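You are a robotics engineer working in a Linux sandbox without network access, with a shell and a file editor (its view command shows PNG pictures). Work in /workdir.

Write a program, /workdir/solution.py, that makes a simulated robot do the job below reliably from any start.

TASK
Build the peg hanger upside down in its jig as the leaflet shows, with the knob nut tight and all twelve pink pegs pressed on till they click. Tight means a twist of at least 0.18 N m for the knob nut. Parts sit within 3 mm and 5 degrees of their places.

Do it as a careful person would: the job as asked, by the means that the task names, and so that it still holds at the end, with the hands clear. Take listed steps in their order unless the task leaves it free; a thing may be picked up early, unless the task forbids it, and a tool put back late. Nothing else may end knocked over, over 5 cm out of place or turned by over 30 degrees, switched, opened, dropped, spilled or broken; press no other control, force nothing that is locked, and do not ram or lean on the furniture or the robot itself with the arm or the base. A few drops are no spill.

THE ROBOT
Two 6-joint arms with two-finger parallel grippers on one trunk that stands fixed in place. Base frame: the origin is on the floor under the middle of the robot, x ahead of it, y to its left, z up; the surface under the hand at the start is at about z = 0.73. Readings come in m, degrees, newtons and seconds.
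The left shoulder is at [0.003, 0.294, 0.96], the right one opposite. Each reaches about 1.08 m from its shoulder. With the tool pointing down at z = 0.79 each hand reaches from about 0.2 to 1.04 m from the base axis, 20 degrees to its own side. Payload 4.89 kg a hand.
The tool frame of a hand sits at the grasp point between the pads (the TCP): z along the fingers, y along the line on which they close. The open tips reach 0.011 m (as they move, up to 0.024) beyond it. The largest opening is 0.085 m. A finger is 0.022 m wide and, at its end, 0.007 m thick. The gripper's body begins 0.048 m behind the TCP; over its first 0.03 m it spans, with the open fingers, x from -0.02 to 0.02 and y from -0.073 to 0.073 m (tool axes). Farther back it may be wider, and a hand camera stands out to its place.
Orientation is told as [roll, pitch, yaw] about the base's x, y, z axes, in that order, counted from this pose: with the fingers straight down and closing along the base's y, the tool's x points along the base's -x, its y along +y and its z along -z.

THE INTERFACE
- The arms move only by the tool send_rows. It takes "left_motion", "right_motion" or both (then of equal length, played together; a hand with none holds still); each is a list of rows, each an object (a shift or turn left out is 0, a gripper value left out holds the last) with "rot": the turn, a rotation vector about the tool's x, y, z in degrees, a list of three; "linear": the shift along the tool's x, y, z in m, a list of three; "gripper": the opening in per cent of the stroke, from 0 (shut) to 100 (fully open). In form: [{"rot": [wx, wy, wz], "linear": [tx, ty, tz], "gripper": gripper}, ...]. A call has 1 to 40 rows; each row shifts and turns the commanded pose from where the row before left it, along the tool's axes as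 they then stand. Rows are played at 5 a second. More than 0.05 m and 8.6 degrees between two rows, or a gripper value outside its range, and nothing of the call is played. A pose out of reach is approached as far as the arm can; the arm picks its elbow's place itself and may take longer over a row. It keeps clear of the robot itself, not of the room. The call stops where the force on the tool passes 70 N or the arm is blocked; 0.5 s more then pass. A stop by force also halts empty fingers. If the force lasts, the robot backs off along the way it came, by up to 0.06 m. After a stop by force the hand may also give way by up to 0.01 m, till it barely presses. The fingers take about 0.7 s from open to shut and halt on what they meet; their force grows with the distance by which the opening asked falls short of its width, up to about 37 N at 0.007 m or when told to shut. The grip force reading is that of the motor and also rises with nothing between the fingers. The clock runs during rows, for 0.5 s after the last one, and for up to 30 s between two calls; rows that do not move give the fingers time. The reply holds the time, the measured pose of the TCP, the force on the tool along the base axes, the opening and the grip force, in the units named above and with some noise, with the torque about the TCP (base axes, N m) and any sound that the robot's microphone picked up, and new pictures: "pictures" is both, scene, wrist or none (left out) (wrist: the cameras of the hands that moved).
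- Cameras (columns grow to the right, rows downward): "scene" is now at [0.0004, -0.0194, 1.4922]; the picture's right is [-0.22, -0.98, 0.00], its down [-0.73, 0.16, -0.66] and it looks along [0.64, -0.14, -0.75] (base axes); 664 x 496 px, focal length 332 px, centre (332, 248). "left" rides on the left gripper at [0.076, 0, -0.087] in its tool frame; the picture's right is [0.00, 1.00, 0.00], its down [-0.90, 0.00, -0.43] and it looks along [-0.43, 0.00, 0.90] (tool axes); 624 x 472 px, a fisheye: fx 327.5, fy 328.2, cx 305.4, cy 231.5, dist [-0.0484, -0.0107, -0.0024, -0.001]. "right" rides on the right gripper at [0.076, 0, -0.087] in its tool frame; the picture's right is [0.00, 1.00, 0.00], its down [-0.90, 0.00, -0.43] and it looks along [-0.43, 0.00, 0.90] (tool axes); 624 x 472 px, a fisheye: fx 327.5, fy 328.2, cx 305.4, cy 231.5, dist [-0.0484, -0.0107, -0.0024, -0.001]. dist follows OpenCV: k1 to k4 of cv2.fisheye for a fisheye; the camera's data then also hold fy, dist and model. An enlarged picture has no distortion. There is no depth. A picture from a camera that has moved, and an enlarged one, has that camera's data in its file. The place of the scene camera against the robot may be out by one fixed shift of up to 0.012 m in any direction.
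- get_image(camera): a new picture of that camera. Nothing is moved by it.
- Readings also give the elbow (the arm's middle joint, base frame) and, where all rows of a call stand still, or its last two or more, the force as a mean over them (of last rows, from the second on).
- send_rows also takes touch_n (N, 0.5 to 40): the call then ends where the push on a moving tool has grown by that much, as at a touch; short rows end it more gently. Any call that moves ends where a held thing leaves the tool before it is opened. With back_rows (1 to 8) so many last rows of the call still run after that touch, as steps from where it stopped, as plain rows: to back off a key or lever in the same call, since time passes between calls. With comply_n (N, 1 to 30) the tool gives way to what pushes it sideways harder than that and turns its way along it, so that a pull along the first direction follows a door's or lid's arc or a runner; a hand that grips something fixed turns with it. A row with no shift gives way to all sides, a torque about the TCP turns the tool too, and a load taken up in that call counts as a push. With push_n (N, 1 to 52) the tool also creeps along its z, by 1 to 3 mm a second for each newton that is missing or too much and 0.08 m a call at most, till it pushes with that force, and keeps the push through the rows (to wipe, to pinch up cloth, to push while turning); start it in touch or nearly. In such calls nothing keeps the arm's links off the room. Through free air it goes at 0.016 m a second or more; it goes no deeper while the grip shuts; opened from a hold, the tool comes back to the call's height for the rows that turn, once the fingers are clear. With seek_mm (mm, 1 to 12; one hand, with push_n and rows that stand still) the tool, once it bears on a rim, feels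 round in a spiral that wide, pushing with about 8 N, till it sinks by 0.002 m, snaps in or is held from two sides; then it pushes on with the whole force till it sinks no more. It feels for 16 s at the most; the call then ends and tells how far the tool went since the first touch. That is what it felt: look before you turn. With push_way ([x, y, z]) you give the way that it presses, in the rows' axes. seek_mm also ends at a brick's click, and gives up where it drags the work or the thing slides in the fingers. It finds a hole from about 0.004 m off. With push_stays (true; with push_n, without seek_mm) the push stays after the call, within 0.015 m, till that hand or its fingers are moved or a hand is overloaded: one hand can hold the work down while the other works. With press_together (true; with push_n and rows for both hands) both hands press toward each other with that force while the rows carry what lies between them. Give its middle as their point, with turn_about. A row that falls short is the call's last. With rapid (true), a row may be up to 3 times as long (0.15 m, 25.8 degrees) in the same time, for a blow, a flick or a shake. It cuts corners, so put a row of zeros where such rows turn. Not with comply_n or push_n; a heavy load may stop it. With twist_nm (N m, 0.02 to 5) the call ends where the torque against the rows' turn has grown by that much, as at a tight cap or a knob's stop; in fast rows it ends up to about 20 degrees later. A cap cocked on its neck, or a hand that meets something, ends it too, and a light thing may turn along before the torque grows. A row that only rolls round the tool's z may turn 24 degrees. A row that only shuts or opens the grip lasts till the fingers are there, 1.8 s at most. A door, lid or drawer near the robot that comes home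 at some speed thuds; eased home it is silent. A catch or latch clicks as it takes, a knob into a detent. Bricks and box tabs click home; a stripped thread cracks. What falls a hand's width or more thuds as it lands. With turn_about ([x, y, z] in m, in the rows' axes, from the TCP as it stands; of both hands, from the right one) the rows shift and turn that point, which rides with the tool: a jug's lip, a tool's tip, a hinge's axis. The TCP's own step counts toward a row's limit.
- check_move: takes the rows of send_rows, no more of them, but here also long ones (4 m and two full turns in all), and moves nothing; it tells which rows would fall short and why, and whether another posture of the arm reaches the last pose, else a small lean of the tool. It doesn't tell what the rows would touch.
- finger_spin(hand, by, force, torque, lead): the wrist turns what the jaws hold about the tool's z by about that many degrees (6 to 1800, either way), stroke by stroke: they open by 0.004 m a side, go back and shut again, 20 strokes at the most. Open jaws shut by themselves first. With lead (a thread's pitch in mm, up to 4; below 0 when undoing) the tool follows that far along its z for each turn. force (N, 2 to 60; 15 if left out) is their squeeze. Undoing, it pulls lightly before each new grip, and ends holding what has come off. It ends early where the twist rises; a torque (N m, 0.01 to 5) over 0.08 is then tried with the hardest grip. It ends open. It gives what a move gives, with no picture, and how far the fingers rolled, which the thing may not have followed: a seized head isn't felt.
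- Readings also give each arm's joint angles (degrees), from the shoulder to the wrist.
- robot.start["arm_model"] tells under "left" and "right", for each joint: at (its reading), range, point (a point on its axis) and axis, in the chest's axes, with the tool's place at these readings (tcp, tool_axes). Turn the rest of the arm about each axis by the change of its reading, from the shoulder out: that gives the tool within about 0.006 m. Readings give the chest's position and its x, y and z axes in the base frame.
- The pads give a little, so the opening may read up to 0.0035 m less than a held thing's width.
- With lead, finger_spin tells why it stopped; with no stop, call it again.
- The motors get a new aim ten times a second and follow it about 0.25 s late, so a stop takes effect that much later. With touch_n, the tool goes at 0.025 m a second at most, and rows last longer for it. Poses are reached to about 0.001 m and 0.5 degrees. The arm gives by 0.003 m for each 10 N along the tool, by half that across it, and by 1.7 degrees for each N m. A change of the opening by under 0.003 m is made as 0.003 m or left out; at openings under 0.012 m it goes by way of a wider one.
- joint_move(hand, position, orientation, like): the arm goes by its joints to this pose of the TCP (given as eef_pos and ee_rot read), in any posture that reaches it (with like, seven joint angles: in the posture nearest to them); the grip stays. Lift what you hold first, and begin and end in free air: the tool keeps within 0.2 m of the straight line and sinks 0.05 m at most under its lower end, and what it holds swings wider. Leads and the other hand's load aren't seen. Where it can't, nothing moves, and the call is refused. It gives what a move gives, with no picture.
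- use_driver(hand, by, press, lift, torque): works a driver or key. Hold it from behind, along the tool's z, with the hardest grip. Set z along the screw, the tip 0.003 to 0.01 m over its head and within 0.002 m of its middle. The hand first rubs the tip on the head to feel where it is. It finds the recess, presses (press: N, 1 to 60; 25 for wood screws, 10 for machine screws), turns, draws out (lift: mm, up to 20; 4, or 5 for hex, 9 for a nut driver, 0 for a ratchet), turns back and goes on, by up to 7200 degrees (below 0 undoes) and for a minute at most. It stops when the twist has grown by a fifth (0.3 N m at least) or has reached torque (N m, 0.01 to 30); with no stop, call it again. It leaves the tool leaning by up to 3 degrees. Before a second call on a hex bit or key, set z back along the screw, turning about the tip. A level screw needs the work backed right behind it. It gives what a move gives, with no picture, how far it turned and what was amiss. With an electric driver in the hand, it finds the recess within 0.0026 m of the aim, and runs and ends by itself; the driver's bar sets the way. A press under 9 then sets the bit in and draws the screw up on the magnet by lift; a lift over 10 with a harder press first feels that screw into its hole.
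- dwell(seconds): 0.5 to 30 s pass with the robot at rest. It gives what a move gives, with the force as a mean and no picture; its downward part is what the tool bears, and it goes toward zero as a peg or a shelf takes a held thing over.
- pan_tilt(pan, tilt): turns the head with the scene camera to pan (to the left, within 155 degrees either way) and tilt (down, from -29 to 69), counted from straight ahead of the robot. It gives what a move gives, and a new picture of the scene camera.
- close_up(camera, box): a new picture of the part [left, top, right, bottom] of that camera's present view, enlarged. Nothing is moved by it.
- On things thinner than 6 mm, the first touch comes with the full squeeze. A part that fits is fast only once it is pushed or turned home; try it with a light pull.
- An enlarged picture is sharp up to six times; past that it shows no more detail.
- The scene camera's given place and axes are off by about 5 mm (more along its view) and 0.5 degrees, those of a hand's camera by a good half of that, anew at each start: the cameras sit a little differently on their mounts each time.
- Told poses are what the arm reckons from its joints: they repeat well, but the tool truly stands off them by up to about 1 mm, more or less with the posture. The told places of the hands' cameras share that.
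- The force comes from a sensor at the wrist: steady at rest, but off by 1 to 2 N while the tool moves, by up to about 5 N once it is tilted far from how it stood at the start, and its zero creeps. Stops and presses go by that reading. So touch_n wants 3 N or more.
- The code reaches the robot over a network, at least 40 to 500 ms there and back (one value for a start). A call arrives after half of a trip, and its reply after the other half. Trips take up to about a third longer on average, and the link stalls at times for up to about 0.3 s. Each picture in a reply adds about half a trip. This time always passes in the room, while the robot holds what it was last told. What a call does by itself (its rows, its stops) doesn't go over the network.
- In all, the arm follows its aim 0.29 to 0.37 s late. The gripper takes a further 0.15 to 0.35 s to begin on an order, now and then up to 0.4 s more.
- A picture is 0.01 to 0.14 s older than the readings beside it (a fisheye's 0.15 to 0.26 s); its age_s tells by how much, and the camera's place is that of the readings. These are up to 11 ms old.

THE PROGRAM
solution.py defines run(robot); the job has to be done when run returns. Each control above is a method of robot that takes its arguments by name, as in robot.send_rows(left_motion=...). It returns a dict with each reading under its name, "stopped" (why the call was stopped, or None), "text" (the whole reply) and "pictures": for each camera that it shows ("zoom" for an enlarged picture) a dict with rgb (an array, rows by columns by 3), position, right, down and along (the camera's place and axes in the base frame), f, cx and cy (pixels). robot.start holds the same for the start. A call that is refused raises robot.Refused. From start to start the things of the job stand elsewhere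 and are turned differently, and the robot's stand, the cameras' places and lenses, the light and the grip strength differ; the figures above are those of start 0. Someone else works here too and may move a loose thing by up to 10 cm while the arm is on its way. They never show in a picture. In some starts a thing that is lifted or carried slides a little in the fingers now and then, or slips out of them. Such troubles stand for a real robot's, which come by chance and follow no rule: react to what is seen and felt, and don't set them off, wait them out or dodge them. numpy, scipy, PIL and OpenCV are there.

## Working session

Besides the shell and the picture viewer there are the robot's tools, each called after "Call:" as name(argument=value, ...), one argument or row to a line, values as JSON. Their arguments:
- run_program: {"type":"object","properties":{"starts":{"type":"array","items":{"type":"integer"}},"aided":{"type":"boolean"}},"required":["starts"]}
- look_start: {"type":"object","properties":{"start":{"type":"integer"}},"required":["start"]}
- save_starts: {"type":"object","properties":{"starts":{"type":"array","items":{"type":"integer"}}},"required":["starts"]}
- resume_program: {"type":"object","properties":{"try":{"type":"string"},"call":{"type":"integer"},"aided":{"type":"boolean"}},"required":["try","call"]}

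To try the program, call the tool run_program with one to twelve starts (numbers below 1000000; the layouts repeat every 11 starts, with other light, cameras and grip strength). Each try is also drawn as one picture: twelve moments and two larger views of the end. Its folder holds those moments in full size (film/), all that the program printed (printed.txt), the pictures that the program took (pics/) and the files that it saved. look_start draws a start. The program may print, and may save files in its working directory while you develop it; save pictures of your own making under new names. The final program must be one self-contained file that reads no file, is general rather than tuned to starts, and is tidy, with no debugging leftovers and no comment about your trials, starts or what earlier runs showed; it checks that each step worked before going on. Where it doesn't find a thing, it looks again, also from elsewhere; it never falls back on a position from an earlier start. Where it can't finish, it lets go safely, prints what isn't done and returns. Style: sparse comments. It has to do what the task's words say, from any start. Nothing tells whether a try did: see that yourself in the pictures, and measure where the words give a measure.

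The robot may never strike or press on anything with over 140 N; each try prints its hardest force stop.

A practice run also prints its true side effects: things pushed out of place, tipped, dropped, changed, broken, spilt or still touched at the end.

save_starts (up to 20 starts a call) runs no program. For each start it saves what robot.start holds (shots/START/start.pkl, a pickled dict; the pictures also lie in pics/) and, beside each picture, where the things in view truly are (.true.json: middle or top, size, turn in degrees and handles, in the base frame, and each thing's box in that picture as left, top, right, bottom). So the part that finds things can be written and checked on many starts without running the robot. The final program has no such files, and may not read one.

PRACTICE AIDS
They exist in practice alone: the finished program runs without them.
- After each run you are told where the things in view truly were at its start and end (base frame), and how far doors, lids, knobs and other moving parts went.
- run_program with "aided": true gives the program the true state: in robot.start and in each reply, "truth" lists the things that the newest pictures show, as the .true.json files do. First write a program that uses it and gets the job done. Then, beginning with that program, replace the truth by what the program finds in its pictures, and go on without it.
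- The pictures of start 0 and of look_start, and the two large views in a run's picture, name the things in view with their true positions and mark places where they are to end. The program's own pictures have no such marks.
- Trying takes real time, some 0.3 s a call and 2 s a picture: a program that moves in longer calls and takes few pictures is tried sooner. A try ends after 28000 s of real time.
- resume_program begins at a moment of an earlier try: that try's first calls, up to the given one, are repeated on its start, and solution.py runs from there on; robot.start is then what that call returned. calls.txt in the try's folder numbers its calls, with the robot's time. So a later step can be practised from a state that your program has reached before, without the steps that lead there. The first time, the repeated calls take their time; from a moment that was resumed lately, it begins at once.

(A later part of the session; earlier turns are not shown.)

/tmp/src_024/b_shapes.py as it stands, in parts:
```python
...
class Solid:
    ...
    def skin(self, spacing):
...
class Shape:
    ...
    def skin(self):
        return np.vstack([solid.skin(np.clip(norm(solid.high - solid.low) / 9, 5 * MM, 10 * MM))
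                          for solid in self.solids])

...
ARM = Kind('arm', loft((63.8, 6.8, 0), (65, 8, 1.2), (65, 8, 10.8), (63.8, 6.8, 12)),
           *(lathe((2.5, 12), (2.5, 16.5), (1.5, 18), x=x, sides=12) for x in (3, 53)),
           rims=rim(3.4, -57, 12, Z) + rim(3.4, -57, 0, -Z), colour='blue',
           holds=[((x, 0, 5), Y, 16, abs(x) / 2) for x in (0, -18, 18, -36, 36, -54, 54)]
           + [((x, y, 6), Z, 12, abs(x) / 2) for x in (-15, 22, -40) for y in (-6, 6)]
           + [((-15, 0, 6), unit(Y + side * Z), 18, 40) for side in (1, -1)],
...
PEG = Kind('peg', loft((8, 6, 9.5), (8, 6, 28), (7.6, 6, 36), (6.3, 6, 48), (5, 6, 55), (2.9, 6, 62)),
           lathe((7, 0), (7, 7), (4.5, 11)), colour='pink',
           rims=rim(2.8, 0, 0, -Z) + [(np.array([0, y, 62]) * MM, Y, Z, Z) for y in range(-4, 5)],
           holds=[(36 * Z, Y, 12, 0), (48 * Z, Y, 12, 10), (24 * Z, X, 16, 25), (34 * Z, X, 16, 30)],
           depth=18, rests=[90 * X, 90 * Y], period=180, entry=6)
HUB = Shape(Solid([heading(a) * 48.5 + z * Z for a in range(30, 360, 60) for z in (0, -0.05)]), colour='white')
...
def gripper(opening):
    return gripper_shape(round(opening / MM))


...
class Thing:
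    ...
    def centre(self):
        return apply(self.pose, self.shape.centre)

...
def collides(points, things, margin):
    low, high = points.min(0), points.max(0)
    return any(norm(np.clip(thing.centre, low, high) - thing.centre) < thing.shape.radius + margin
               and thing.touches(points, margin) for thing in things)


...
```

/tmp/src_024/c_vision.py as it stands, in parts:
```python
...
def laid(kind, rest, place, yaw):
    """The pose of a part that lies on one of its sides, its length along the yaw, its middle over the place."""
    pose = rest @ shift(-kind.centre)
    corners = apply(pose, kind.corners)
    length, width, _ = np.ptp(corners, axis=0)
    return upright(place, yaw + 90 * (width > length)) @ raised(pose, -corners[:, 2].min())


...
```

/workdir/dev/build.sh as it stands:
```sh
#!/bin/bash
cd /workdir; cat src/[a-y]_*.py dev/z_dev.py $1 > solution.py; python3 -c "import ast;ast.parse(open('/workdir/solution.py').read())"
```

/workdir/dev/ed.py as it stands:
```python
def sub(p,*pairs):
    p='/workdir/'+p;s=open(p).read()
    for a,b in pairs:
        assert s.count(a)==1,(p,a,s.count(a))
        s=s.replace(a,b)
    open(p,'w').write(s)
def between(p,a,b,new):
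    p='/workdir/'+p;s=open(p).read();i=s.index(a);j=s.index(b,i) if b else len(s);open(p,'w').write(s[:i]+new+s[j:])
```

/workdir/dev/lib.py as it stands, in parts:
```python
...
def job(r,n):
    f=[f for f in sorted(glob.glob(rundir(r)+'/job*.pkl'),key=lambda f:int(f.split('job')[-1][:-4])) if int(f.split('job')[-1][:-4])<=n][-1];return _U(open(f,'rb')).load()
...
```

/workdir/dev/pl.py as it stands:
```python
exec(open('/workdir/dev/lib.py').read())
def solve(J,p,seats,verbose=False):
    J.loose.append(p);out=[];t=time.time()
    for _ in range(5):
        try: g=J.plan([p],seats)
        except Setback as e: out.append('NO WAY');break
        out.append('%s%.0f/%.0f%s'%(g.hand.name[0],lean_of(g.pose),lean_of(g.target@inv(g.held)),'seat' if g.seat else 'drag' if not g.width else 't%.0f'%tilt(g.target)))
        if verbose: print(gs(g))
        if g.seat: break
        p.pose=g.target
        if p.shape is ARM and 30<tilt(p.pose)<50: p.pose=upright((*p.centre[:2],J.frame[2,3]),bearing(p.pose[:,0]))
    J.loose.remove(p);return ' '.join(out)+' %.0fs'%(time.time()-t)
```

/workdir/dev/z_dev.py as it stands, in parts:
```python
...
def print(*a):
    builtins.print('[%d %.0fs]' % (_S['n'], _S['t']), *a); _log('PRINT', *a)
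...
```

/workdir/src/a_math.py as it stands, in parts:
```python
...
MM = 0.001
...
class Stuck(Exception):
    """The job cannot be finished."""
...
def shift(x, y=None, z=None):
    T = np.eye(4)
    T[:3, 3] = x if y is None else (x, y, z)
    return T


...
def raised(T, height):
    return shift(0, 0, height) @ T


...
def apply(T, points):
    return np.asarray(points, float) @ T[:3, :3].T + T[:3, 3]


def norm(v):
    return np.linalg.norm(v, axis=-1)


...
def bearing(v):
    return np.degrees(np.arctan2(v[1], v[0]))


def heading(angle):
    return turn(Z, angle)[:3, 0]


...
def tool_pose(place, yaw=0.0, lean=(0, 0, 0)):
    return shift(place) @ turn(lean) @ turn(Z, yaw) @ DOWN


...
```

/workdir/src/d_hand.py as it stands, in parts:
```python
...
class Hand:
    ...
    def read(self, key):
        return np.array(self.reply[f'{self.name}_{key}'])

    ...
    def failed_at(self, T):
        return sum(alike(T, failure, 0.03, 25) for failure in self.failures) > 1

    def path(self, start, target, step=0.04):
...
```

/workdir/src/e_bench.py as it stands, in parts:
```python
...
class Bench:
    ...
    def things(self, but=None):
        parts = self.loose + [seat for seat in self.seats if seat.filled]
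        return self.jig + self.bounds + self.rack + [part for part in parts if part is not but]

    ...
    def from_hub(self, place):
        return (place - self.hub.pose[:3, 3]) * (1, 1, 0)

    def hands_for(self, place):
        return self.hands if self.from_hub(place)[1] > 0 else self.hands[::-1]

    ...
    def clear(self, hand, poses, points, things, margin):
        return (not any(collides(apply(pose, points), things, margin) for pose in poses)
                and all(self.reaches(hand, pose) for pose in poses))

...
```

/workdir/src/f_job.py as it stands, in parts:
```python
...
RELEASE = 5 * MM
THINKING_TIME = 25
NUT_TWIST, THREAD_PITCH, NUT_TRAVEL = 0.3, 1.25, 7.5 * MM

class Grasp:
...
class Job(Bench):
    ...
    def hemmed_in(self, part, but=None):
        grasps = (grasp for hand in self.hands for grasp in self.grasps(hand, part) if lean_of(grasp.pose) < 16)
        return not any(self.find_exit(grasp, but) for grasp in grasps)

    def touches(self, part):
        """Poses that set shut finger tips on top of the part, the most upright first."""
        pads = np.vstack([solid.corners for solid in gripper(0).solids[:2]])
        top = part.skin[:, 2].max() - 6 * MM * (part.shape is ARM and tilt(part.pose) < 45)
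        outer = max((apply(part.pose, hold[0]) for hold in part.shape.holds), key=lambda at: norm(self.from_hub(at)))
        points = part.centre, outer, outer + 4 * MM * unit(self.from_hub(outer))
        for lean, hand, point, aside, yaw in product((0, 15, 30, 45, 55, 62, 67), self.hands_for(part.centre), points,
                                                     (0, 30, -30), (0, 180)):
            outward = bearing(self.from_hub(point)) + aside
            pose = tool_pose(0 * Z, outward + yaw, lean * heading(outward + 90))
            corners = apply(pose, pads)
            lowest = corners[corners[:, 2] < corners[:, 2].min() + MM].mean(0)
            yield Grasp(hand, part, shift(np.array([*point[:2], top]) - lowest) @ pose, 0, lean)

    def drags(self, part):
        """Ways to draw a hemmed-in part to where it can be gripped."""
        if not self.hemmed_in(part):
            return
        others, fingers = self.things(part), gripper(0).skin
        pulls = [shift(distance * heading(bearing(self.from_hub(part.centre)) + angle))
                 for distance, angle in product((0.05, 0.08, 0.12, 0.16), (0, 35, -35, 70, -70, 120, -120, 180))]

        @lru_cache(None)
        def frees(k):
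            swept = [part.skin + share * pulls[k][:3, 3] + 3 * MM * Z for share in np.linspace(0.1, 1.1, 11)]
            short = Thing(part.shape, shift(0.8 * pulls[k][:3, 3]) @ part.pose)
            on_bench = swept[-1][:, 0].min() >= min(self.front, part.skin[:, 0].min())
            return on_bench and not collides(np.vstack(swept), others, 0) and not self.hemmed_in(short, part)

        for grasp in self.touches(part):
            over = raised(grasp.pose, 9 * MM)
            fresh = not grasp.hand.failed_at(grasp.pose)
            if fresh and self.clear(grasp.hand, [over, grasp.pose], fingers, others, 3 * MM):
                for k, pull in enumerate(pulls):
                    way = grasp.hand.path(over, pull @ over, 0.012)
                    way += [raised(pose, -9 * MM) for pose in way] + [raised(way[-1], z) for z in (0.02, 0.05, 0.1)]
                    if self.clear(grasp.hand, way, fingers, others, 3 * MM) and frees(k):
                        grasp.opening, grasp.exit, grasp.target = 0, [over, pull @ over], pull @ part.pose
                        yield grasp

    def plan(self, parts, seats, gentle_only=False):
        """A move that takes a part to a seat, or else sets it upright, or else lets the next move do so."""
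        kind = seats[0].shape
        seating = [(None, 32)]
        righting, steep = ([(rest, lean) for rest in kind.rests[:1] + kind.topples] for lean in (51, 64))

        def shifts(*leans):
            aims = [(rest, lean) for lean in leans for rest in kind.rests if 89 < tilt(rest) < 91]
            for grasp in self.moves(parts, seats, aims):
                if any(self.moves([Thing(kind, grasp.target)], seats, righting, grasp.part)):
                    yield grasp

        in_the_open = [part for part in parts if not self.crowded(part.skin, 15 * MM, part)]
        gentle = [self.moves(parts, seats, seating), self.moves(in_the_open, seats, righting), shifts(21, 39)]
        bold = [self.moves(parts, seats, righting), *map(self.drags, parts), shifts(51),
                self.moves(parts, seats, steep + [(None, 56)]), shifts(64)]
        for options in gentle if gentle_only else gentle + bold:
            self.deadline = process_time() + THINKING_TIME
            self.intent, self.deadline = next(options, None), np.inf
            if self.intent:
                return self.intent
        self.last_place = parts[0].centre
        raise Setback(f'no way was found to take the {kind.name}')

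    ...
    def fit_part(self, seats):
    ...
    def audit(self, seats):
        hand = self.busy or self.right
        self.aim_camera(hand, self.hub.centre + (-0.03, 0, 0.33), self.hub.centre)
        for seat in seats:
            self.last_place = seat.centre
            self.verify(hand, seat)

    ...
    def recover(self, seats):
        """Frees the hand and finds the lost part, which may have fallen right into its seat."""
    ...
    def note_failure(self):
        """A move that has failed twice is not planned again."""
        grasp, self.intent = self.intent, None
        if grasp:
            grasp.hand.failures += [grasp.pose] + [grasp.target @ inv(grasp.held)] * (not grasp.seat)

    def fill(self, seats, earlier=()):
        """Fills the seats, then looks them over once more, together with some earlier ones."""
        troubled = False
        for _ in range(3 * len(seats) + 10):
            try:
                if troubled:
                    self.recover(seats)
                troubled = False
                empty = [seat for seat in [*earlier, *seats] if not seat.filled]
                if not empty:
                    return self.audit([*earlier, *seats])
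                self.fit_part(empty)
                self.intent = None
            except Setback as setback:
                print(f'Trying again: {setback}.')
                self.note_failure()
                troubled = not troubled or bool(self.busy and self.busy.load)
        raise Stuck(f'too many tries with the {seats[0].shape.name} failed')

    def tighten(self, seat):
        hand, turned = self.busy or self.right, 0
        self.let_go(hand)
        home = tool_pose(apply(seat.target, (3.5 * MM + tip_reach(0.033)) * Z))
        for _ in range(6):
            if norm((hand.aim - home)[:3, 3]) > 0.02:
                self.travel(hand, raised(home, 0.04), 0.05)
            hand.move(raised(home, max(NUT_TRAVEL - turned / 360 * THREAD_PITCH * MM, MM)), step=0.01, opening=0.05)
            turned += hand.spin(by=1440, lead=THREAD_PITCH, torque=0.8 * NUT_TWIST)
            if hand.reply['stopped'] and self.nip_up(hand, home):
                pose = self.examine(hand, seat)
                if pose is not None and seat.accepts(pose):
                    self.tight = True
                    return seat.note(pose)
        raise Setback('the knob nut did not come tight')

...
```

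```bash
cd /workdir && cat > dev/map.py <<'E'
exec(open('/workdir/dev/pl.py').read())
J=job('24.39',350);J.loose=[]
for s in J.seats: s.filled=True
seats=[min(J.seats[14:],key=lambda s:s.centre[1])];seats[0].filled=False
print('legs',[(apply(J.frame,128*MM*heading(a))-J.frame[:3,3]).round(3)[:2] for a in(60,180,300)])
angs=eval(sys.argv[1]);print('    ',*['%-6d'%a for a in angs])
for r in eval(sys.argv[2]):
    row=[]
    for a in angs:
        c=''
        for d in range(0,360,60):
            p=Thing(PEG,laid(PEG,PEG.rests[2],J.frame[:3,3]+r*MM*heading(a),a+d+30))
            if collides(p.skin+2*MM*Z,J.things(),0): c+='.';continue
            o=solve(J,p,seats);c+='X' if 'seat' not in o else 'd' if 'drag' in o else 'o'
        row.append(c)
    print('%4d'%r,*row,flush=True)
E
time python3 dev/map.py "(-135,-120,-105,-90,-78,-45)" "(105,120,135,150,165,180)"
```

```text
legs [array([0.06, 0.11]), array([-0.13,  0.  ]), array([ 0.06, -0.11])]
     -135   -120   -105   -90    -78    -45   
 105 XXXXXX XXXXXX XXXXXX XXXXXX XXXXXX XXXXXX
 120 XXXXXX XXXXXX XXXXXX XXXXXX X.XX.X X.XX.X
 135 XXXXXX XXXXXX XXXXXX XXXXXX X.XX.X X.XX.X
 150 XXXXXX dXXXXd dXXXXd XXXXXX XXXXXX XXXXXX
 165 oXXdXo oddddd .Xd.Xd .X..X. .X..X. dXXdXo
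 180 oddddo oddodo ..d..o ...... ...... oXoXXo
real	4m36.463s
user	4m35.711s
sys	0m0.125s
```

```bash
cd /workdir; python3 - <<'E'
exec(open('dev/ed.py').read())
sub('src/b_shapes.py',('''           holds=[(36 * Z, Y, 12, 0), (48 * Z, Y, 12, 10), (24 * Z, X, 16, 25), (34 * Z, X, 16, 30)],
''','''           holds=[(36 * Z, Y, 12, 0), (48 * Z, Y, 12, 10), (24 * Z, X, 16, 25), (34 * Z, X, 16, 30),
                  (20 * Z, Y, 12, 40), (60 * Z, Y, 12, 50), (6 * Z, Y, 14, 50), (8 * Z, X, 16, 50)],
'''))
between('src/f_job.py','    def touches(self, part)','    def plan(','''    def touches(self, part):
        """Poses that set shut finger tips on top of the part, the most upright first."""
        pads = np.vstack([solid.corners for solid in gripper(0).solids[:2]])
        outer = max((apply(part.pose, hold[0]) for hold in part.shape.holds), key=lambda at: norm(self.from_hub(at)))
        points = [part.centre + share * (outer - part.centre) for share in (0, 0.5, 0.85)]
        for lean, hand, point, aside, yaw in product((0, 15, 30, 45, 55, 62, 67), self.hands_for(part.centre), points,
                                                     (0, 20, -20, 40, -40, 60, -60), (0, 180)):
            under = part.skin[norm((part.skin - point)[:, :2]) < 0.011]
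            top = under[:, 2].max() - 6 * MM * (part.shape is ARM and np.ptp(under[:, 2]) > 0.0165)
            outward = bearing(self.from_hub(point)) + aside
            pose = tool_pose(0 * Z, outward + yaw, lean * heading(outward + 90))
            corners = apply(pose, pads)
            lowest = corners[corners[:, 2] < corners[:, 2].min() + MM].mean(0)
            yield Grasp(hand, part, shift(np.array([*point[:2], top]) - lowest) @ pose, 0, lean)

    def drags(self, part):
        """Ways to draw a hemmed-in part to where it can be gripped."""
        if not self.hemmed_in(part):
            return
        others, fingers = self.things(part), gripper(0).skin
        ways = sorted(map(heading, bearing(self.frame[:, 0]) + np.arange(0, 360, 15)),
                      key=lambda way: -way @ self.from_hub(part.centre))
        pulls = [shift(distance * way) for distance, way in product((0.05, 0.08, 0.12, 0.16), ways)]

        @lru_cache(None)
        def frees(k):
            swept = [part.skin + share * pulls[k][:3, 3] + 3 * MM * Z for share in np.linspace(0.1, 1.1, 11)]
            short = Thing(part.shape, shift(0.8 * pulls[k][:3, 3]) @ part.pose)
            on_bench = swept[-1][:, 0].min() >= min(self.front, part.skin[:, 0].min())
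            return on_bench and not collides(np.vstack(swept), others, 0) and not self.hemmed_in(short, part)

        for grasp in self.touches(part):
            hand, over = grasp.hand, raised(grasp.pose, 7 * MM)
            if not hand.failed_at(grasp.pose) and self.clear(hand, [over, grasp.pose], fingers, others, 2 * MM):
                for pull in (pull for k, pull in enumerate(pulls) if frees(k)):
                    way = hand.path(over, pull @ over, 0.012)
                    way += [raised(pose, -7 * MM) for pose in way] + [raised(way[-1], z) for z in (0.02, 0.05, 0.1)]
                    if self.clear(hand, way, fingers, others, 2 * MM):
                        grasp.opening, grasp.exit, grasp.target = 0, [over, pull @ over], pull @ part.pose
                        yield grasp

''')
E
(python3 dev/map.py "(-135,-120,-105)" "(120,135,150,165,180)" > /tmp/m1.txt &); time python3 dev/map.py "(-90,-78,-45)" "(120,135,150,165,180)"; sleep 20; cat /tmp/m1.txt
```

```text
legs [array([0.06, 0.11]), array([-0.13,  0.  ]), array([ 0.06, -0.11])]
     -90    -78    -45   
 120 XXXXXX X.XX.X X.XX.X
 135 XXXXXX X.XX.X X.XX.X
 150 dXddXd XXdXXd dXddXX
 165 .d..d. .X..d. oXodXo
 180 ...... ...... oXooXo
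real	2m15.728s
user	2m14.401s
sys	0m0.127s
```

```bash
cd /workdir; cat /tmp/m1.txt; python3 - <<'E'
exec(open('dev/ed.py').read())
between('src/f_job.py','    def fill(self','    def tighten(','''    def fill(self, seats, earlier=()):
        """Fills the seats, then looks them over once more, together with some earlier ones."""
        troubled, tries = False, Counter()
        while max(tries.values(), default=0) < TRIES_PER_PART:
            tries[sum(seat.filled for seat in self.seats)] += 1
            try:
                if troubled:
                    self.recover(seats)
                troubled = False
                empty = [seat for seat in [*earlier, *seats] if not seat.filled]
                if not empty:
                    return self.audit([*earlier, *seats])
                self.fit_part(empty)
                self.intent = None
            except Setback as setback:
                print(f'Trying again: {setback}.')
                self.note_failure()
                troubled = not troubled or bool(self.busy and self.busy.load)
        raise Stuck(f'too many tries with the {seats[0].shape.name} failed')

''')
sub('src/f_job.py',('THINKING_TIME = 25\n','THINKING_TIME, TRIES_PER_PART = 25, 16\n'))
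E
cat >> dev/x_drop.py <<'E'
_choose = Job.choose; _NW = [0]
def _choose2(self, seats):
    try: g = _choose(self, seats)
    except Setback as e:
        _NW[0] += 'no way' in str(e)
        if _NW[0] > 1: raise Stuck('dev: ' + str(e))
        raise
    _NW[0] = 0
    return g
Job.choose = _choose2
E
(cat dev/x_drop.py; echo "_D.update(least=4, most=9, p={'arm':0.1,'cover':0.2,'knob nut':0.2,'peg':0.7})") > /tmp/x.py; dev/build.sh /tmp/x.py
```

```text
legs [array([0.06, 0.11]), array([-0.13,  0.  ]), array([ 0.06, -0.11])]
     -135   -120   -105  
 120 XXXXXX XXXXXX XXXXXX
```

Call:
run_program(
  starts=[1,2,3,4,5,6,7],
  aided=true,
)

```text
start 1: the program ran to its end; ended at 2018 s after 767 calls; force stops 0; side effects: none; picture: runs/025_start1/film.png
truly, at the start (base frame, m): hanger arm middle [0.393, 0.079, 0.739], turned -2.0 degrees; hanger arm middle [0.467, 0.023, 0.739], turned 5.0 degrees; hanger arm middle [0.436, 0.213, 0.739], turned 19.0 degrees; hanger arm middle [0.702, 0.051, 0.739], turned 21.0 degrees; hanger arm middle [0.588, 0.143, 0.739], turned 10.0 degrees; hanger arm middle [0.65, 0.223, 0.739], turned -29.0 degrees; hub cover middle [0.382, -0.293, 0.738], turned -86.0 degrees; knob nut middle [0.435, -0.49, 0.738], turned -67.0 degrees; hanger peg middle [0.5, -0.343, 0.771], turned -90.0 degrees; hanger peg middle [0.5, -0.389, 0.771], turned -90.0 degrees; hanger peg middle [0.5, -0.435, 0.771], turned -90.0 degrees; hanger peg middle [0.5, -0.481, 0.771], turned -90.0 degrees; hanger peg middle [0.57, -0.343, 0.771], turned -90.0 degrees; hanger peg middle [0.57, -0.389, 0.771], turned -90.0 degrees; hanger peg middle [0.57, -0.435, 0.771], turned -90.0 degrees; hanger peg middle [0.57, -0.481, 0.771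], turned -90.0 degrees
truly, at the end (base frame, m): hanger arm middle [0.594, -0.183, 0.819], turned -29.0 degrees; hanger arm middle [0.521, -0.055, 0.819], turned 90.0 degrees; hanger arm middle [0.594, -0.098, 0.819], turned 31.0 degrees; hanger arm middle [0.52, -0.225, 0.819], turned -90.0 degrees; hanger arm middle [0.447, -0.183, 0.819], turned -149.0 degrees; hanger arm middle [0.446, -0.097, 0.819], turned 151.0 degrees; hub cover middle [0.521, -0.14, 0.83], turned -54.0 degrees; knob nut middle [0.52, -0.14, 0.847], turned -61.0 degrees; hanger peg middle [0.641, -0.209, 0.853], turned 150.0 degrees; hanger peg middle [0.596, -0.096, 0.853], turned 30.0 degrees; hanger peg middle [0.597, -0.184, 0.853], turned -30.0 degrees; hanger peg middle [0.527, -0.45, 0.747], turned 99.0 degrees; hanger peg middle [0.521, -0.052, 0.853], turned -90.0 degrees; hanger peg middle [0.52, -0.228, 0.853], turned -90.0 degrees; hanger peg middle [0.4, -0.071, 0.853], turned -29.0 degrees; hanger peg middle [0.444, -0.096, 0.853], turned -29.0 degrees
[74 166s] Trying again: the arm was not gripped.
[161 329s] Trying again: INJECTED drop of cover at [ 474. -190.  895.].
[197 409s] Trying again: INJECTED drop of knob nut at [ 441. -449.  890.].
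[245 654s] Trying again: INJECTED drop of peg at [ 498. -344.  910.].
[286 751s] Trying again: INJECTED drop of peg at [ 640. -343.  909.].
[327 841s] Trying again: INJECTED drop of peg at [ 525. -311.  886.].
[368 927s] Trying again: INJECTED drop of peg at [ 506. -287.  886.].
[415 1066s] Trying again: INJECTED drop of peg at [ 547. -309.  885.].
[462 1195s] Trying again: INJECTED drop of peg at [ 544. -331.  886.].
[516 1356s] Trying again: INJECTED drop of peg at [ 639. -433.  946.].
[563 1513s] Trying again: INJECTED drop of peg at [ 498. -479.  944.].
[590 1572s] Trying again: the peg is not where it was.
[748 1950s] Trying again: no way was found to take the peg.
[766 2008s] Not finished: dev: no way was found to take the peg. Left to do: fit 2 x peg.
[767 2018s] end, cpu 482

start 2: the program ran to its end; ended at 2464 s after 902 calls; force stops 0; side effects: none; picture: runs/025_start2/film.png
truly, at the start (base frame, m): hanger arm middle [0.414, 0.019, 0.739], turned 3.0 degrees; hanger arm middle [0.429, 0.121, 0.739], turned -24.0 degrees; hanger arm middle [0.385, 0.214, 0.739], turned 8.0 degrees; hanger arm middle [0.662, 0.061, 0.739], turned 10.0 degrees; hanger arm middle [0.636, 0.106, 0.739], turned 0.0 degrees; hanger arm middle [0.614, 0.164, 0.739], turned 16.0 degrees; hub cover middle [0.383, -0.334, 0.738], turned -117.0 degrees; knob nut middle [0.43, -0.486, 0.738], turned -95.0 degrees; hanger peg middle [0.5, -0.343, 0.771], turned -90.0 degrees; hanger peg middle [0.5, -0.389, 0.771], turned -90.0 degrees; hanger peg middle [0.5, -0.435, 0.771], turned -90.0 degrees; hanger peg middle [0.5, -0.481, 0.771], turned -90.0 degrees; hanger peg middle [0.57, -0.343, 0.771], turned -90.0 degrees; hanger peg middle [0.57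, -0.389, 0.771], turned -90.0 degrees; hanger peg middle [0.57, -0.435, 0.771], turned -90.0 degrees; hanger peg middle [0.57, -0.481, 0.771], turned -90.0 degrees
truly, at the end (base frame, m): hanger arm middle [0.446, -0.097, 0.819], turned 151.0 degrees; hanger arm middle [0.447, -0.182, 0.819], turned -150.0 degrees; hanger arm middle [0.521, -0.055, 0.819], turned 90.0 degrees; hanger arm middle [0.52, -0.225, 0.819], turned -90.0 degrees; hanger arm middle [0.594, -0.182, 0.819], turned -30.0 degrees; hanger arm middle [0.594, -0.097, 0.819], turned 31.0 degrees; hub cover middle [0.521, -0.14, 0.83], turned -97.0 degrees; knob nut middle [0.52, -0.14, 0.847], turned -90.0 degrees; hanger peg middle [0.52, -0.228, 0.853], turned -90.0 degrees; hanger peg middle [0.444, -0.096, 0.853], turned -29.0 degrees; hanger peg middle [0.597, -0.184, 0.853], turned -30.0 degrees; hanger peg middle [0.52, -0.278, 0.853], turned 90.0 degrees; hanger peg middle [0.521, -0.052, 0.853], turned -89.0 degrees; hanger peg middle [0.597, -0.096, 0.853], turned -150.0 degrees; hanger peg middle [0.401, -0.209, 0.853], turned -150.0 degrees; hanger peg middle [0.521, -0.002, 0.853], turned -89.0 degrees
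[137 293s] Trying again: INJECTED drop of cover at [ 474. -205.  897.].
[173 372s] Trying again: INJECTED drop of knob nut at [ 438. -446.  893.].
[186 403s] Trying again: the knob nut slipped out of the fingers.
[232 649s] Trying again: INJECTED drop of peg at [ 507. -234.  911.].
[303 810s] Trying again: INJECTED drop of peg at [ 615. -312.  909.].
[371 1011s] Trying again: INJECTED drop of peg at [ 542. -286.  886.].
[414 1108s] Trying again: INJECTED drop of peg at [ 499. -436.  886.].
[455 1198s] Trying again: INJECTED drop of peg at [ 554. -403.  886.].
[559 1488s] Trying again: INJECTED drop of peg at [662.  63. 946.].
[653 1750s] Trying again: INJECTED drop of peg at [ 501. -443.  947.].
[764 2058s] Trying again: INJECTED drop of peg at [ 578. -376.  946.].
[864 2338s] Trying again: the peg is not where it was.
[883 2406s] Trying again: no way was found to take the peg.
[901 2452s] Not finished: dev: no way was found to take the peg. Left to do: fit 2 x peg.
[902 2464s] end, cpu 539

start 3: the program ran to its end; ended at 394 s after 171 calls; force stops 0; side effects: none; picture: runs/025_start3/film.png
truly, at the start (base frame, m): hanger arm middle [0.393, 0.046, 0.739], turned -6.0 degrees; hanger arm middle [0.406, 0.111, 0.739], turned 17.0 degrees; hanger arm middle [0.392, 0.2, 0.739], turned -3.0 degrees; hanger arm middle [0.668, 0.061, 0.739], turned 9.0 degrees; hanger arm middle [0.642, 0.15, 0.739], turned 3.0 degrees; hanger arm middle [0.568, 0.223, 0.739], turned 24.0 degrees; hub cover middle [0.402, -0.303, 0.738], turned -82.0 degrees; knob nut middle [0.34, -0.497, 0.738], turned -56.0 degrees; hanger peg middle [0.5, -0.343, 0.771], turned -90.0 degrees; hanger peg middle [0.5, -0.389, 0.771], turned -90.0 degrees; hanger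 peg middle [0.5, -0.435, 0.771], turned -90.0 degrees; hanger peg middle [0.5, -0.481, 0.771], turned -90.0 degrees; hanger peg middle [0.57, -0.343, 0.771], turned -90.0 degrees; hanger peg middle [0.57, -0.389, 0.771], turned -90.0 degrees; hanger peg middle [0.57, -0.435, 0.771], turned -90.0 degrees; hanger peg middle [0.57, -0.481, 0.771], turned -90.0 degrees
truly, at the end (base frame, m): hanger arm middle [0.594, -0.183, 0.819], turned -30.0 degrees; hanger arm middle [0.594, -0.098, 0.819], turned 30.0 degrees; hanger arm middle [0.52, -0.056, 0.819], turned 90.0 degrees; hanger arm middle [0.521, -0.225, 0.819], turned -90.0 degrees; hanger arm middle [0.447, -0.183, 0.819], turned -150.0 degrees; hanger arm middle [0.447, -0.098, 0.819], turned 150.0 degrees; hub cover middle [0.364, -0.381, 0.738], turned -1.0 degrees; knob nut middle [0.34, -0.497, 0.738], turned -56.0 degrees; hanger peg middle [0.5, -0.343, 0.771], turned -90.0 degrees; hanger peg middle [0.5, -0.389, 0.771], turned -90.0 degrees; hanger peg middle [0.5, -0.435, 0.771], turned -90.0 degrees; hanger peg middle [0.5, -0.481, 0.771], turned -90.0 degrees; hanger peg middle [0.57, -0.343, 0.771], turned -90.0 degrees; hanger peg middle [0.57, -0.389, 0.771], turned -90.0 degrees; hanger peg middle [0.57, -0.435, 0.771], turned -90.0 degrees; hanger peg middle [0.57, -0.481, 0.771], turned -90.0 degrees
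[95 206s] Trying again: the arm is not where it was.
[145 303s] Trying again: INJECTED drop of cover at [ 432. -261.  895.].
[158 342s] Trying again: no way was found to take the cover.
[170 375s] Not finished: dev: no way was found to take the cover. Left to do: fit 1 x cover, fit 1 x knob nut, fit 12 x peg, tighten the knob nut.
[171 394s] end, cpu 86

start 4: the program ran to its end; ended at 2603 s after 874 calls; force stops 0; side effects: none; picture: runs/025_start4/film.png
truly, at the start (base frame, m): hanger arm middle [0.563, -0.023, 0.739], turned 0.0 degrees; hanger arm middle [0.463, 0.051, 0.739], turned 5.0 degrees; hanger arm middle [0.452, 0.184, 0.739], turned 1.0 degrees; hanger arm middle [0.727, 0.0, 0.739], turned 1.0 degrees; hanger arm middle [0.64, 0.064, 0.739], turned -5.0 degrees; hanger arm middle [0.609, 0.187, 0.739], turned 8.0 degrees; hub cover middle [0.452, -0.374, 0.738], turned -84.0 degrees; knob nut middle [0.441, -0.516, 0.738], turned -58.0 degrees; hanger peg middle [0.55, -0.393, 0.771], turned -90.0 degrees; hanger peg middle [0.55, -0.439, 0.771], turned -90.0 degrees; hanger peg middle [0.55, -0.485, 0.771], turned -90.0 degrees; hanger peg middle [0.55, -0.531, 0.771], turned -90.0 degrees; hanger peg middle [0.62, -0.393, 0.771], turned -90.0 degrees; hanger peg middle [0.62, -0.439, 0.771], turned -90.0 degrees; hanger peg middle [0.62, -0.485, 0.771], turned -90.0 degrees; hanger peg middle [0.62, -0.531, 0.771], turned -90.0 degrees
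truly, at the end (base frame, m): hanger arm middle [0.496, -0.147, 0.819], turned 150.0 degrees; hanger arm middle [0.644, -0.233, 0.819], turned -29.0 degrees; hanger arm middle [0.57, -0.105, 0.819], turned 90.0 degrees; hanger arm middle [0.57, -0.275, 0.819], turned -89.0 degrees; hanger arm middle [0.497, -0.233, 0.819], turned -149.0 degrees; hanger arm middle [0.644, -0.148, 0.819], turned 30.0 degrees; hub cover middle [0.57, -0.19, 0.83], turned -52.0 degrees; knob nut middle [0.57, -0.19, 0.847], turned 179.0 degrees; hanger peg middle [0.57, -0.102, 0.853], turned -89.0 degrees; hanger peg middle [0.647, -0.146, 0.853], turned 31.0 degrees; hanger peg middle [0.647, -0.234, 0.853], turned -30.0 degrees; hanger peg middle [0.45, -0.121, 0.853], turned -30.0 degrees; hanger peg middle [0.69, -0.121, 0.853], turned -149.0 degrees; hanger peg middle [0.494, -0.234, 0.853], turned -150.0 degrees; hanger peg middle [0.57, -0.278, 0.853], turned -90.0 degrees; hanger peg middle [0.451, -0.26, 0.853], turned 30.0 degrees
[147 401s] Trying again: INJECTED drop of cover at [ 530. -251.  896.].
[183 500s] Trying again: INJECTED drop of knob nut at [ 455. -480.  894.].
[230 764s] Trying again: INJECTED drop of peg at [ 549. -393.  911.].
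[259 841s] Trying again: INJECTED drop of peg at [ 620. -393.  886.].
[328 1048s] Trying again: INJECTED drop of peg at [ 575. -362.  887.].
[357 1124s] Trying again: INJECTED drop of peg at [ 556. -337.  886.].
[377 1185s] Trying again: the peg was not gripped.
[396 1238s] Trying again: the peg was not gripped.
[415 1288s] Trying again: the peg was not gripped.
[481 1476s] Trying again: INJECTED drop of peg at [ 610. -331.  887.].
[510 1549s] Trying again: INJECTED drop of peg at [ 595. -382.  887.].
[582 1763s] Trying again: INJECTED drop of peg at [ 442. -516.  946.].
[645 1926s] Trying again: INJECTED drop of peg at [ 689. -483.  946.].
[702 2075s] Trying again: INJECTED drop of peg at [ 690. -512.  886.].
[769 2290s] Trying again: the peg is not where it was.
[837 2519s] Trying again: INJECTED drop of peg at [727.  -0. 946.].
[873 2593s] The hanger is built.
[874 2603s] end, cpu 430

start 5: the program ran to its end; ended at 402 s after 167 calls; force stops 0; side effects: none; picture: runs/025_start5/film.png
truly, at the start (base frame, m): hanger arm middle [0.398, 0.006, 0.739], turned 14.0 degrees; hanger arm middle [0.422, 0.081, 0.739], turned -5.0 degrees; hanger arm middle [0.403, 0.166, 0.739], turned -31.0 degrees; hanger arm middle [0.659, 0.045, 0.739], turned 24.0 degrees; hanger arm middle [0.685, 0.133, 0.739], turned -1.0 degrees; hanger arm middle [0.569, 0.202, 0.739], turned -8.0 degrees; hub cover middle [0.386, -0.36, 0.738], turned -97.0 degrees; knob nut middle [0.396, -0.451, 0.738], turned -82.0 degrees; hanger peg middle [0.5, -0.343, 0.771], turned -90.0 degrees; hanger peg middle [0.5, -0.389, 0.771], turned -90.0 degrees; hanger peg middle [0.5, -0.435, 0.771], turned -90.0 degrees; hanger peg middle [0.5, -0.481, 0.771], turned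 -90.0 degrees; hanger peg middle [0.57, -0.343, 0.771], turned -90.0 degrees; hanger peg middle [0.57, -0.389, 0.771], turned -90.0 degrees; hanger peg middle [0.57, -0.435, 0.771], turned -90.0 degrees; hanger peg middle [0.57, -0.481, 0.771], turned -90.0 degrees
truly, at the end (base frame, m): hanger arm middle [0.52, -0.056, 0.819], turned 90.0 degrees; hanger arm middle [0.593, -0.183, 0.819], turned -30.0 degrees; hanger arm middle [0.594, -0.098, 0.819], turned 30.0 degrees; hanger arm middle [0.52, -0.225, 0.819], turned -90.0 degrees; hanger arm middle [0.446, -0.182, 0.819], turned -150.0 degrees; hanger arm middle [0.446, -0.098, 0.819], turned 150.0 degrees; hub cover middle [0.376, -0.403, 0.738], turned 45.0 degrees; knob nut middle [0.401, -0.461, 0.738], turned -79.0 degrees; hanger peg middle [0.5, -0.343, 0.771], turned -90.0 degrees; hanger peg middle [0.5, -0.389, 0.771], turned -90.0 degrees; hanger peg middle [0.5, -0.435, 0.771], turned -90.0 degrees; hanger peg middle [0.5, -0.481, 0.771], turned -90.0 degrees; hanger peg middle [0.57, -0.343, 0.771], turned -90.0 degrees; hanger peg middle [0.57, -0.389, 0.771], turned -90.0 degrees; hanger peg middle [0.57, -0.435, 0.771], turned -90.0 degrees; hanger peg middle [0.57, -0.481, 0.771], turned -90.0 degrees
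[135 299s] Trying again: INJECTED drop of cover at [ 463. -234.  897.].
[154 359s] Trying again: no way was found to take the cover.
[166 387s] Not finished: dev: no way was found to take the cover. Left to do: fit 1 x cover, fit 1 x knob nut, fit 12 x peg, tighten the knob nut.
[167 402s] end, cpu 105

start 6: the program ran to its end; ended at 2507 s after 883 calls; force stops 0; side effects: none; picture: runs/025_start6/film.png
truly, at the start (base frame, m): hanger arm middle [0.385, -0.01, 0.739], turned -4.0 degrees; hanger arm middle [0.379, 0.076, 0.739], turned 15.0 degrees; hanger arm middle [0.426, 0.226, 0.739], turned 10.0 degrees; hanger arm middle [0.686, 0.026, 0.739], turned -7.0 degrees; hanger arm middle [0.551, 0.096, 0.739], turned -10.0 degrees; hanger arm middle [0.685, 0.15, 0.739], turned -7.0 degrees; hub cover middle [0.37, -0.344, 0.738], turned -88.0 degrees; knob nut middle [0.377, -0.457, 0.738], turned -114.0 degrees; hanger peg middle [0.5, -0.343, 0.771], turned -90.0 degrees; hanger peg middle [0.5, -0.389, 0.771], turned -90.0 degrees; hanger peg middle [0.5, -0.435, 0.771], turned -90.0 degrees; hanger peg middle [0.5, -0.481, 0.771], turned -90.0 degrees; hanger peg middle [0.57, -0.343, 0.771], turned -90.0 degrees; hanger peg middle [0.57, -0.389, 0.771], turned -90.0 degrees; hanger peg middle [0.57, -0.435, 0.771], turned -90.0 degrees; hanger peg middle [0.57, -0.481, 0.771], turned -90.0 degrees
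truly, at the end (base frame, m): hanger arm middle [0.447, -0.097, 0.819], turned 150.0 degrees; hanger arm middle [0.594, -0.098, 0.819], turned 30.0 degrees; hanger arm middle [0.52, -0.055, 0.819], turned 91.0 degrees; hanger arm middle [0.52, -0.225, 0.819], turned -90.0 degrees; hanger arm middle [0.594, -0.183, 0.819], turned -29.0 degrees; hanger arm middle [0.447, -0.182, 0.819], turned -150.0 degrees; hub cover middle [0.521, -0.14, 0.83], turned -51.0 degrees; knob nut middle [0.52, -0.14, 0.847], turned -88.0 degrees; hanger peg middle [0.52, -0.052, 0.853], turned -89.0 degrees; hanger peg middle [0.546, -0.288, 0.738], turned -120.0 degrees; hanger peg middle [0.597, -0.184, 0.853], turned -29.0 degrees; hanger peg middle [0.521, -0.278, 0.853], turned -90.0 degrees; hanger peg middle [0.597, -0.096, 0.853], turned -150.0 degrees; hanger peg middle [0.444, -0.184, 0.853], turned -150.0 degrees; hanger peg middle [0.559, -0.293, 0.738], turned -122.0 degrees; hanger peg middle [0.64, -0.071, 0.853], turned -150.0 degrees
[135 304s] Trying again: INJECTED drop of cover at [ 455. -227.  896.].
[171 386s] Trying again: INJECTED drop of knob nut at [ 391. -421.  891.].
[219 642s] Trying again: INJECTED drop of peg at [ 500. -343.  911.].
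[248 708s] Trying again: INJECTED drop of peg at [ 570. -342.  886.].
[312 885s] Trying again: INJECTED drop of peg at [ 471. -234.  910.].
[358 981s] Trying again: INJECTED drop of peg at [ 548. -287.  886.].
[406 1125s] Trying again: INJECTED drop of peg at [ 560. -281.  886.].
[459 1270s] Trying again: INJECTED drop of peg at [ 544. -331.  886.].
[540 1516s] Trying again: INJECTED drop of peg at [ 500. -480.  946.].
[687 1930s] Trying again: INJECTED drop of peg at [ 570. -478.  945.].
[856 2414s] Trying again: no way was found to take the peg.
[882 2493s] Not finished: dev: no way was found to take the peg. Left to do: fit 3 x peg.
[883 2507s] end, cpu 449

start 7: the program ran to its end; ended at 2007 s after 730 calls; force stops 0; side effects: none; picture: runs/025_start7/film.png
truly, at the start (base frame, m): hanger arm middle [0.409, 0.059, 0.739], turned 1.0 degrees; hanger arm middle [0.403, 0.142, 0.739], turned -1.0 degrees; hanger arm middle [0.397, 0.194, 0.739], turned -1.0 degrees; hanger arm middle [0.567, 0.068, 0.739], turned -13.0 degrees; hanger arm middle [0.611, 0.129, 0.739], turned 7.0 degrees; hanger arm middle [0.556, 0.201, 0.739], turned -24.0 degrees; hub cover middle [0.419, -0.309, 0.738], turned -99.0 degrees; knob nut middle [0.339, -0.472, 0.738], turned -88.0 degrees; hanger peg middle [0.5, -0.343, 0.771], turned -90.0 degrees; hanger peg middle [0.5, -0.389, 0.771], turned -90.0 degrees; hanger peg middle [0.5, -0.435, 0.771], turned -90.0 degrees; hanger peg middle [0.5, -0.481, 0.771], turned -90.0 degrees; hanger peg middle [0.57, -0.343, 0.771], turned -90.0 degrees; hanger peg middle [0.57, -0.389, 0.771], turned -90.0 degrees; hanger peg middle [0.57, -0.435, 0.771], turned -90.0 degrees; hanger peg middle [0.57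, -0.481, 0.771], turned -90.0 degrees
truly, at the end (base frame, m): hanger arm middle [0.594, -0.183, 0.819], turned -30.0 degrees; hanger arm middle [0.594, -0.097, 0.819], turned 31.0 degrees; hanger arm middle [0.52, -0.055, 0.819], turned 91.0 degrees; hanger arm middle [0.447, -0.097, 0.819], turned 150.0 degrees; hanger arm middle [0.52, -0.225, 0.819], turned -90.0 degrees; hanger arm middle [0.447, -0.182, 0.819], turned -149.0 degrees; hub cover middle [0.521, -0.14, 0.83], turned -103.0 degrees; knob nut middle [0.52, -0.14, 0.847], turned -150.0 degrees; hanger peg middle [0.52, -0.052, 0.853], turned -89.0 degrees; hanger peg middle [0.597, -0.096, 0.853], turned 30.0 degrees; hanger peg middle [0.547, -0.272, 0.737], turned -144.0 degrees; hanger peg middle [0.52, -0.002, 0.853], turned -90.0 degrees; hanger peg middle [0.445, -0.096, 0.853], turned -29.0 degrees; hanger peg middle [0.515, -0.286, 0.738], turned 158.0 degrees; hanger peg middle [0.597, -0.184, 0.853], turned -30.0 degrees; hanger peg middle [0.401, -0.071, 0.853], turned -30.0 degrees
[56 141s] Trying again: the arm is not where it was.
[145 329s] Trying again: INJECTED drop of cover at [ 445. -266.  897.].
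[175 407s] Trying again: INJECTED drop of knob nut at [ 360. -438.  893.].
[215 512s] Trying again: the knob nut was not gripped.
[261 758s] Trying again: INJECTED drop of peg at [ 500. -343.  911.].
[290 827s] Trying again: INJECTED drop of peg at [ 570. -342.  887.].
[319 895s] Trying again: INJECTED drop of peg at [ 542. -263.  887.].
[382 1053s] Trying again: INJECTED drop of peg at [ 507. -286.  887.].
[429 1173s] Trying again: INJECTED drop of peg at [ 549. -310.  887.].
[490 1340s] Trying again: INJECTED drop of peg at [ 581. -330.  887.].
[551 1496s] Trying again: INJECTED drop of peg at [ 500. -479.  946.].
[607 1652s] Trying again: INJECTED drop of peg at [ 340. -471.  947.].
[710 1943s] Trying again: no way was found to take the peg.
[729 1996s] Not finished: dev: no way was found to take the peg. Left to do: fit 2 x peg.
[730 2007s] end, cpu 236
```

```bash
cd /workdir; ls runs | tail -20; wc -l src/*.py
```

```text
022_start9
023_start9
024_start31
024_start32
024_start33
024_start34
024_start35
024_start36
024_start37
024_start38
024_start39
024_start40
024_start41
025_start1
025_start2
025_start3
025_start4
025_start5
025_start6
025_start7
  107 src/a_math.py
  207 src/b_shapes.py
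  258 src/c_vision.py
  148 src/d_hand.py
  278 src/e_bench.py
  566 src/f_job.py
 1564 total
```

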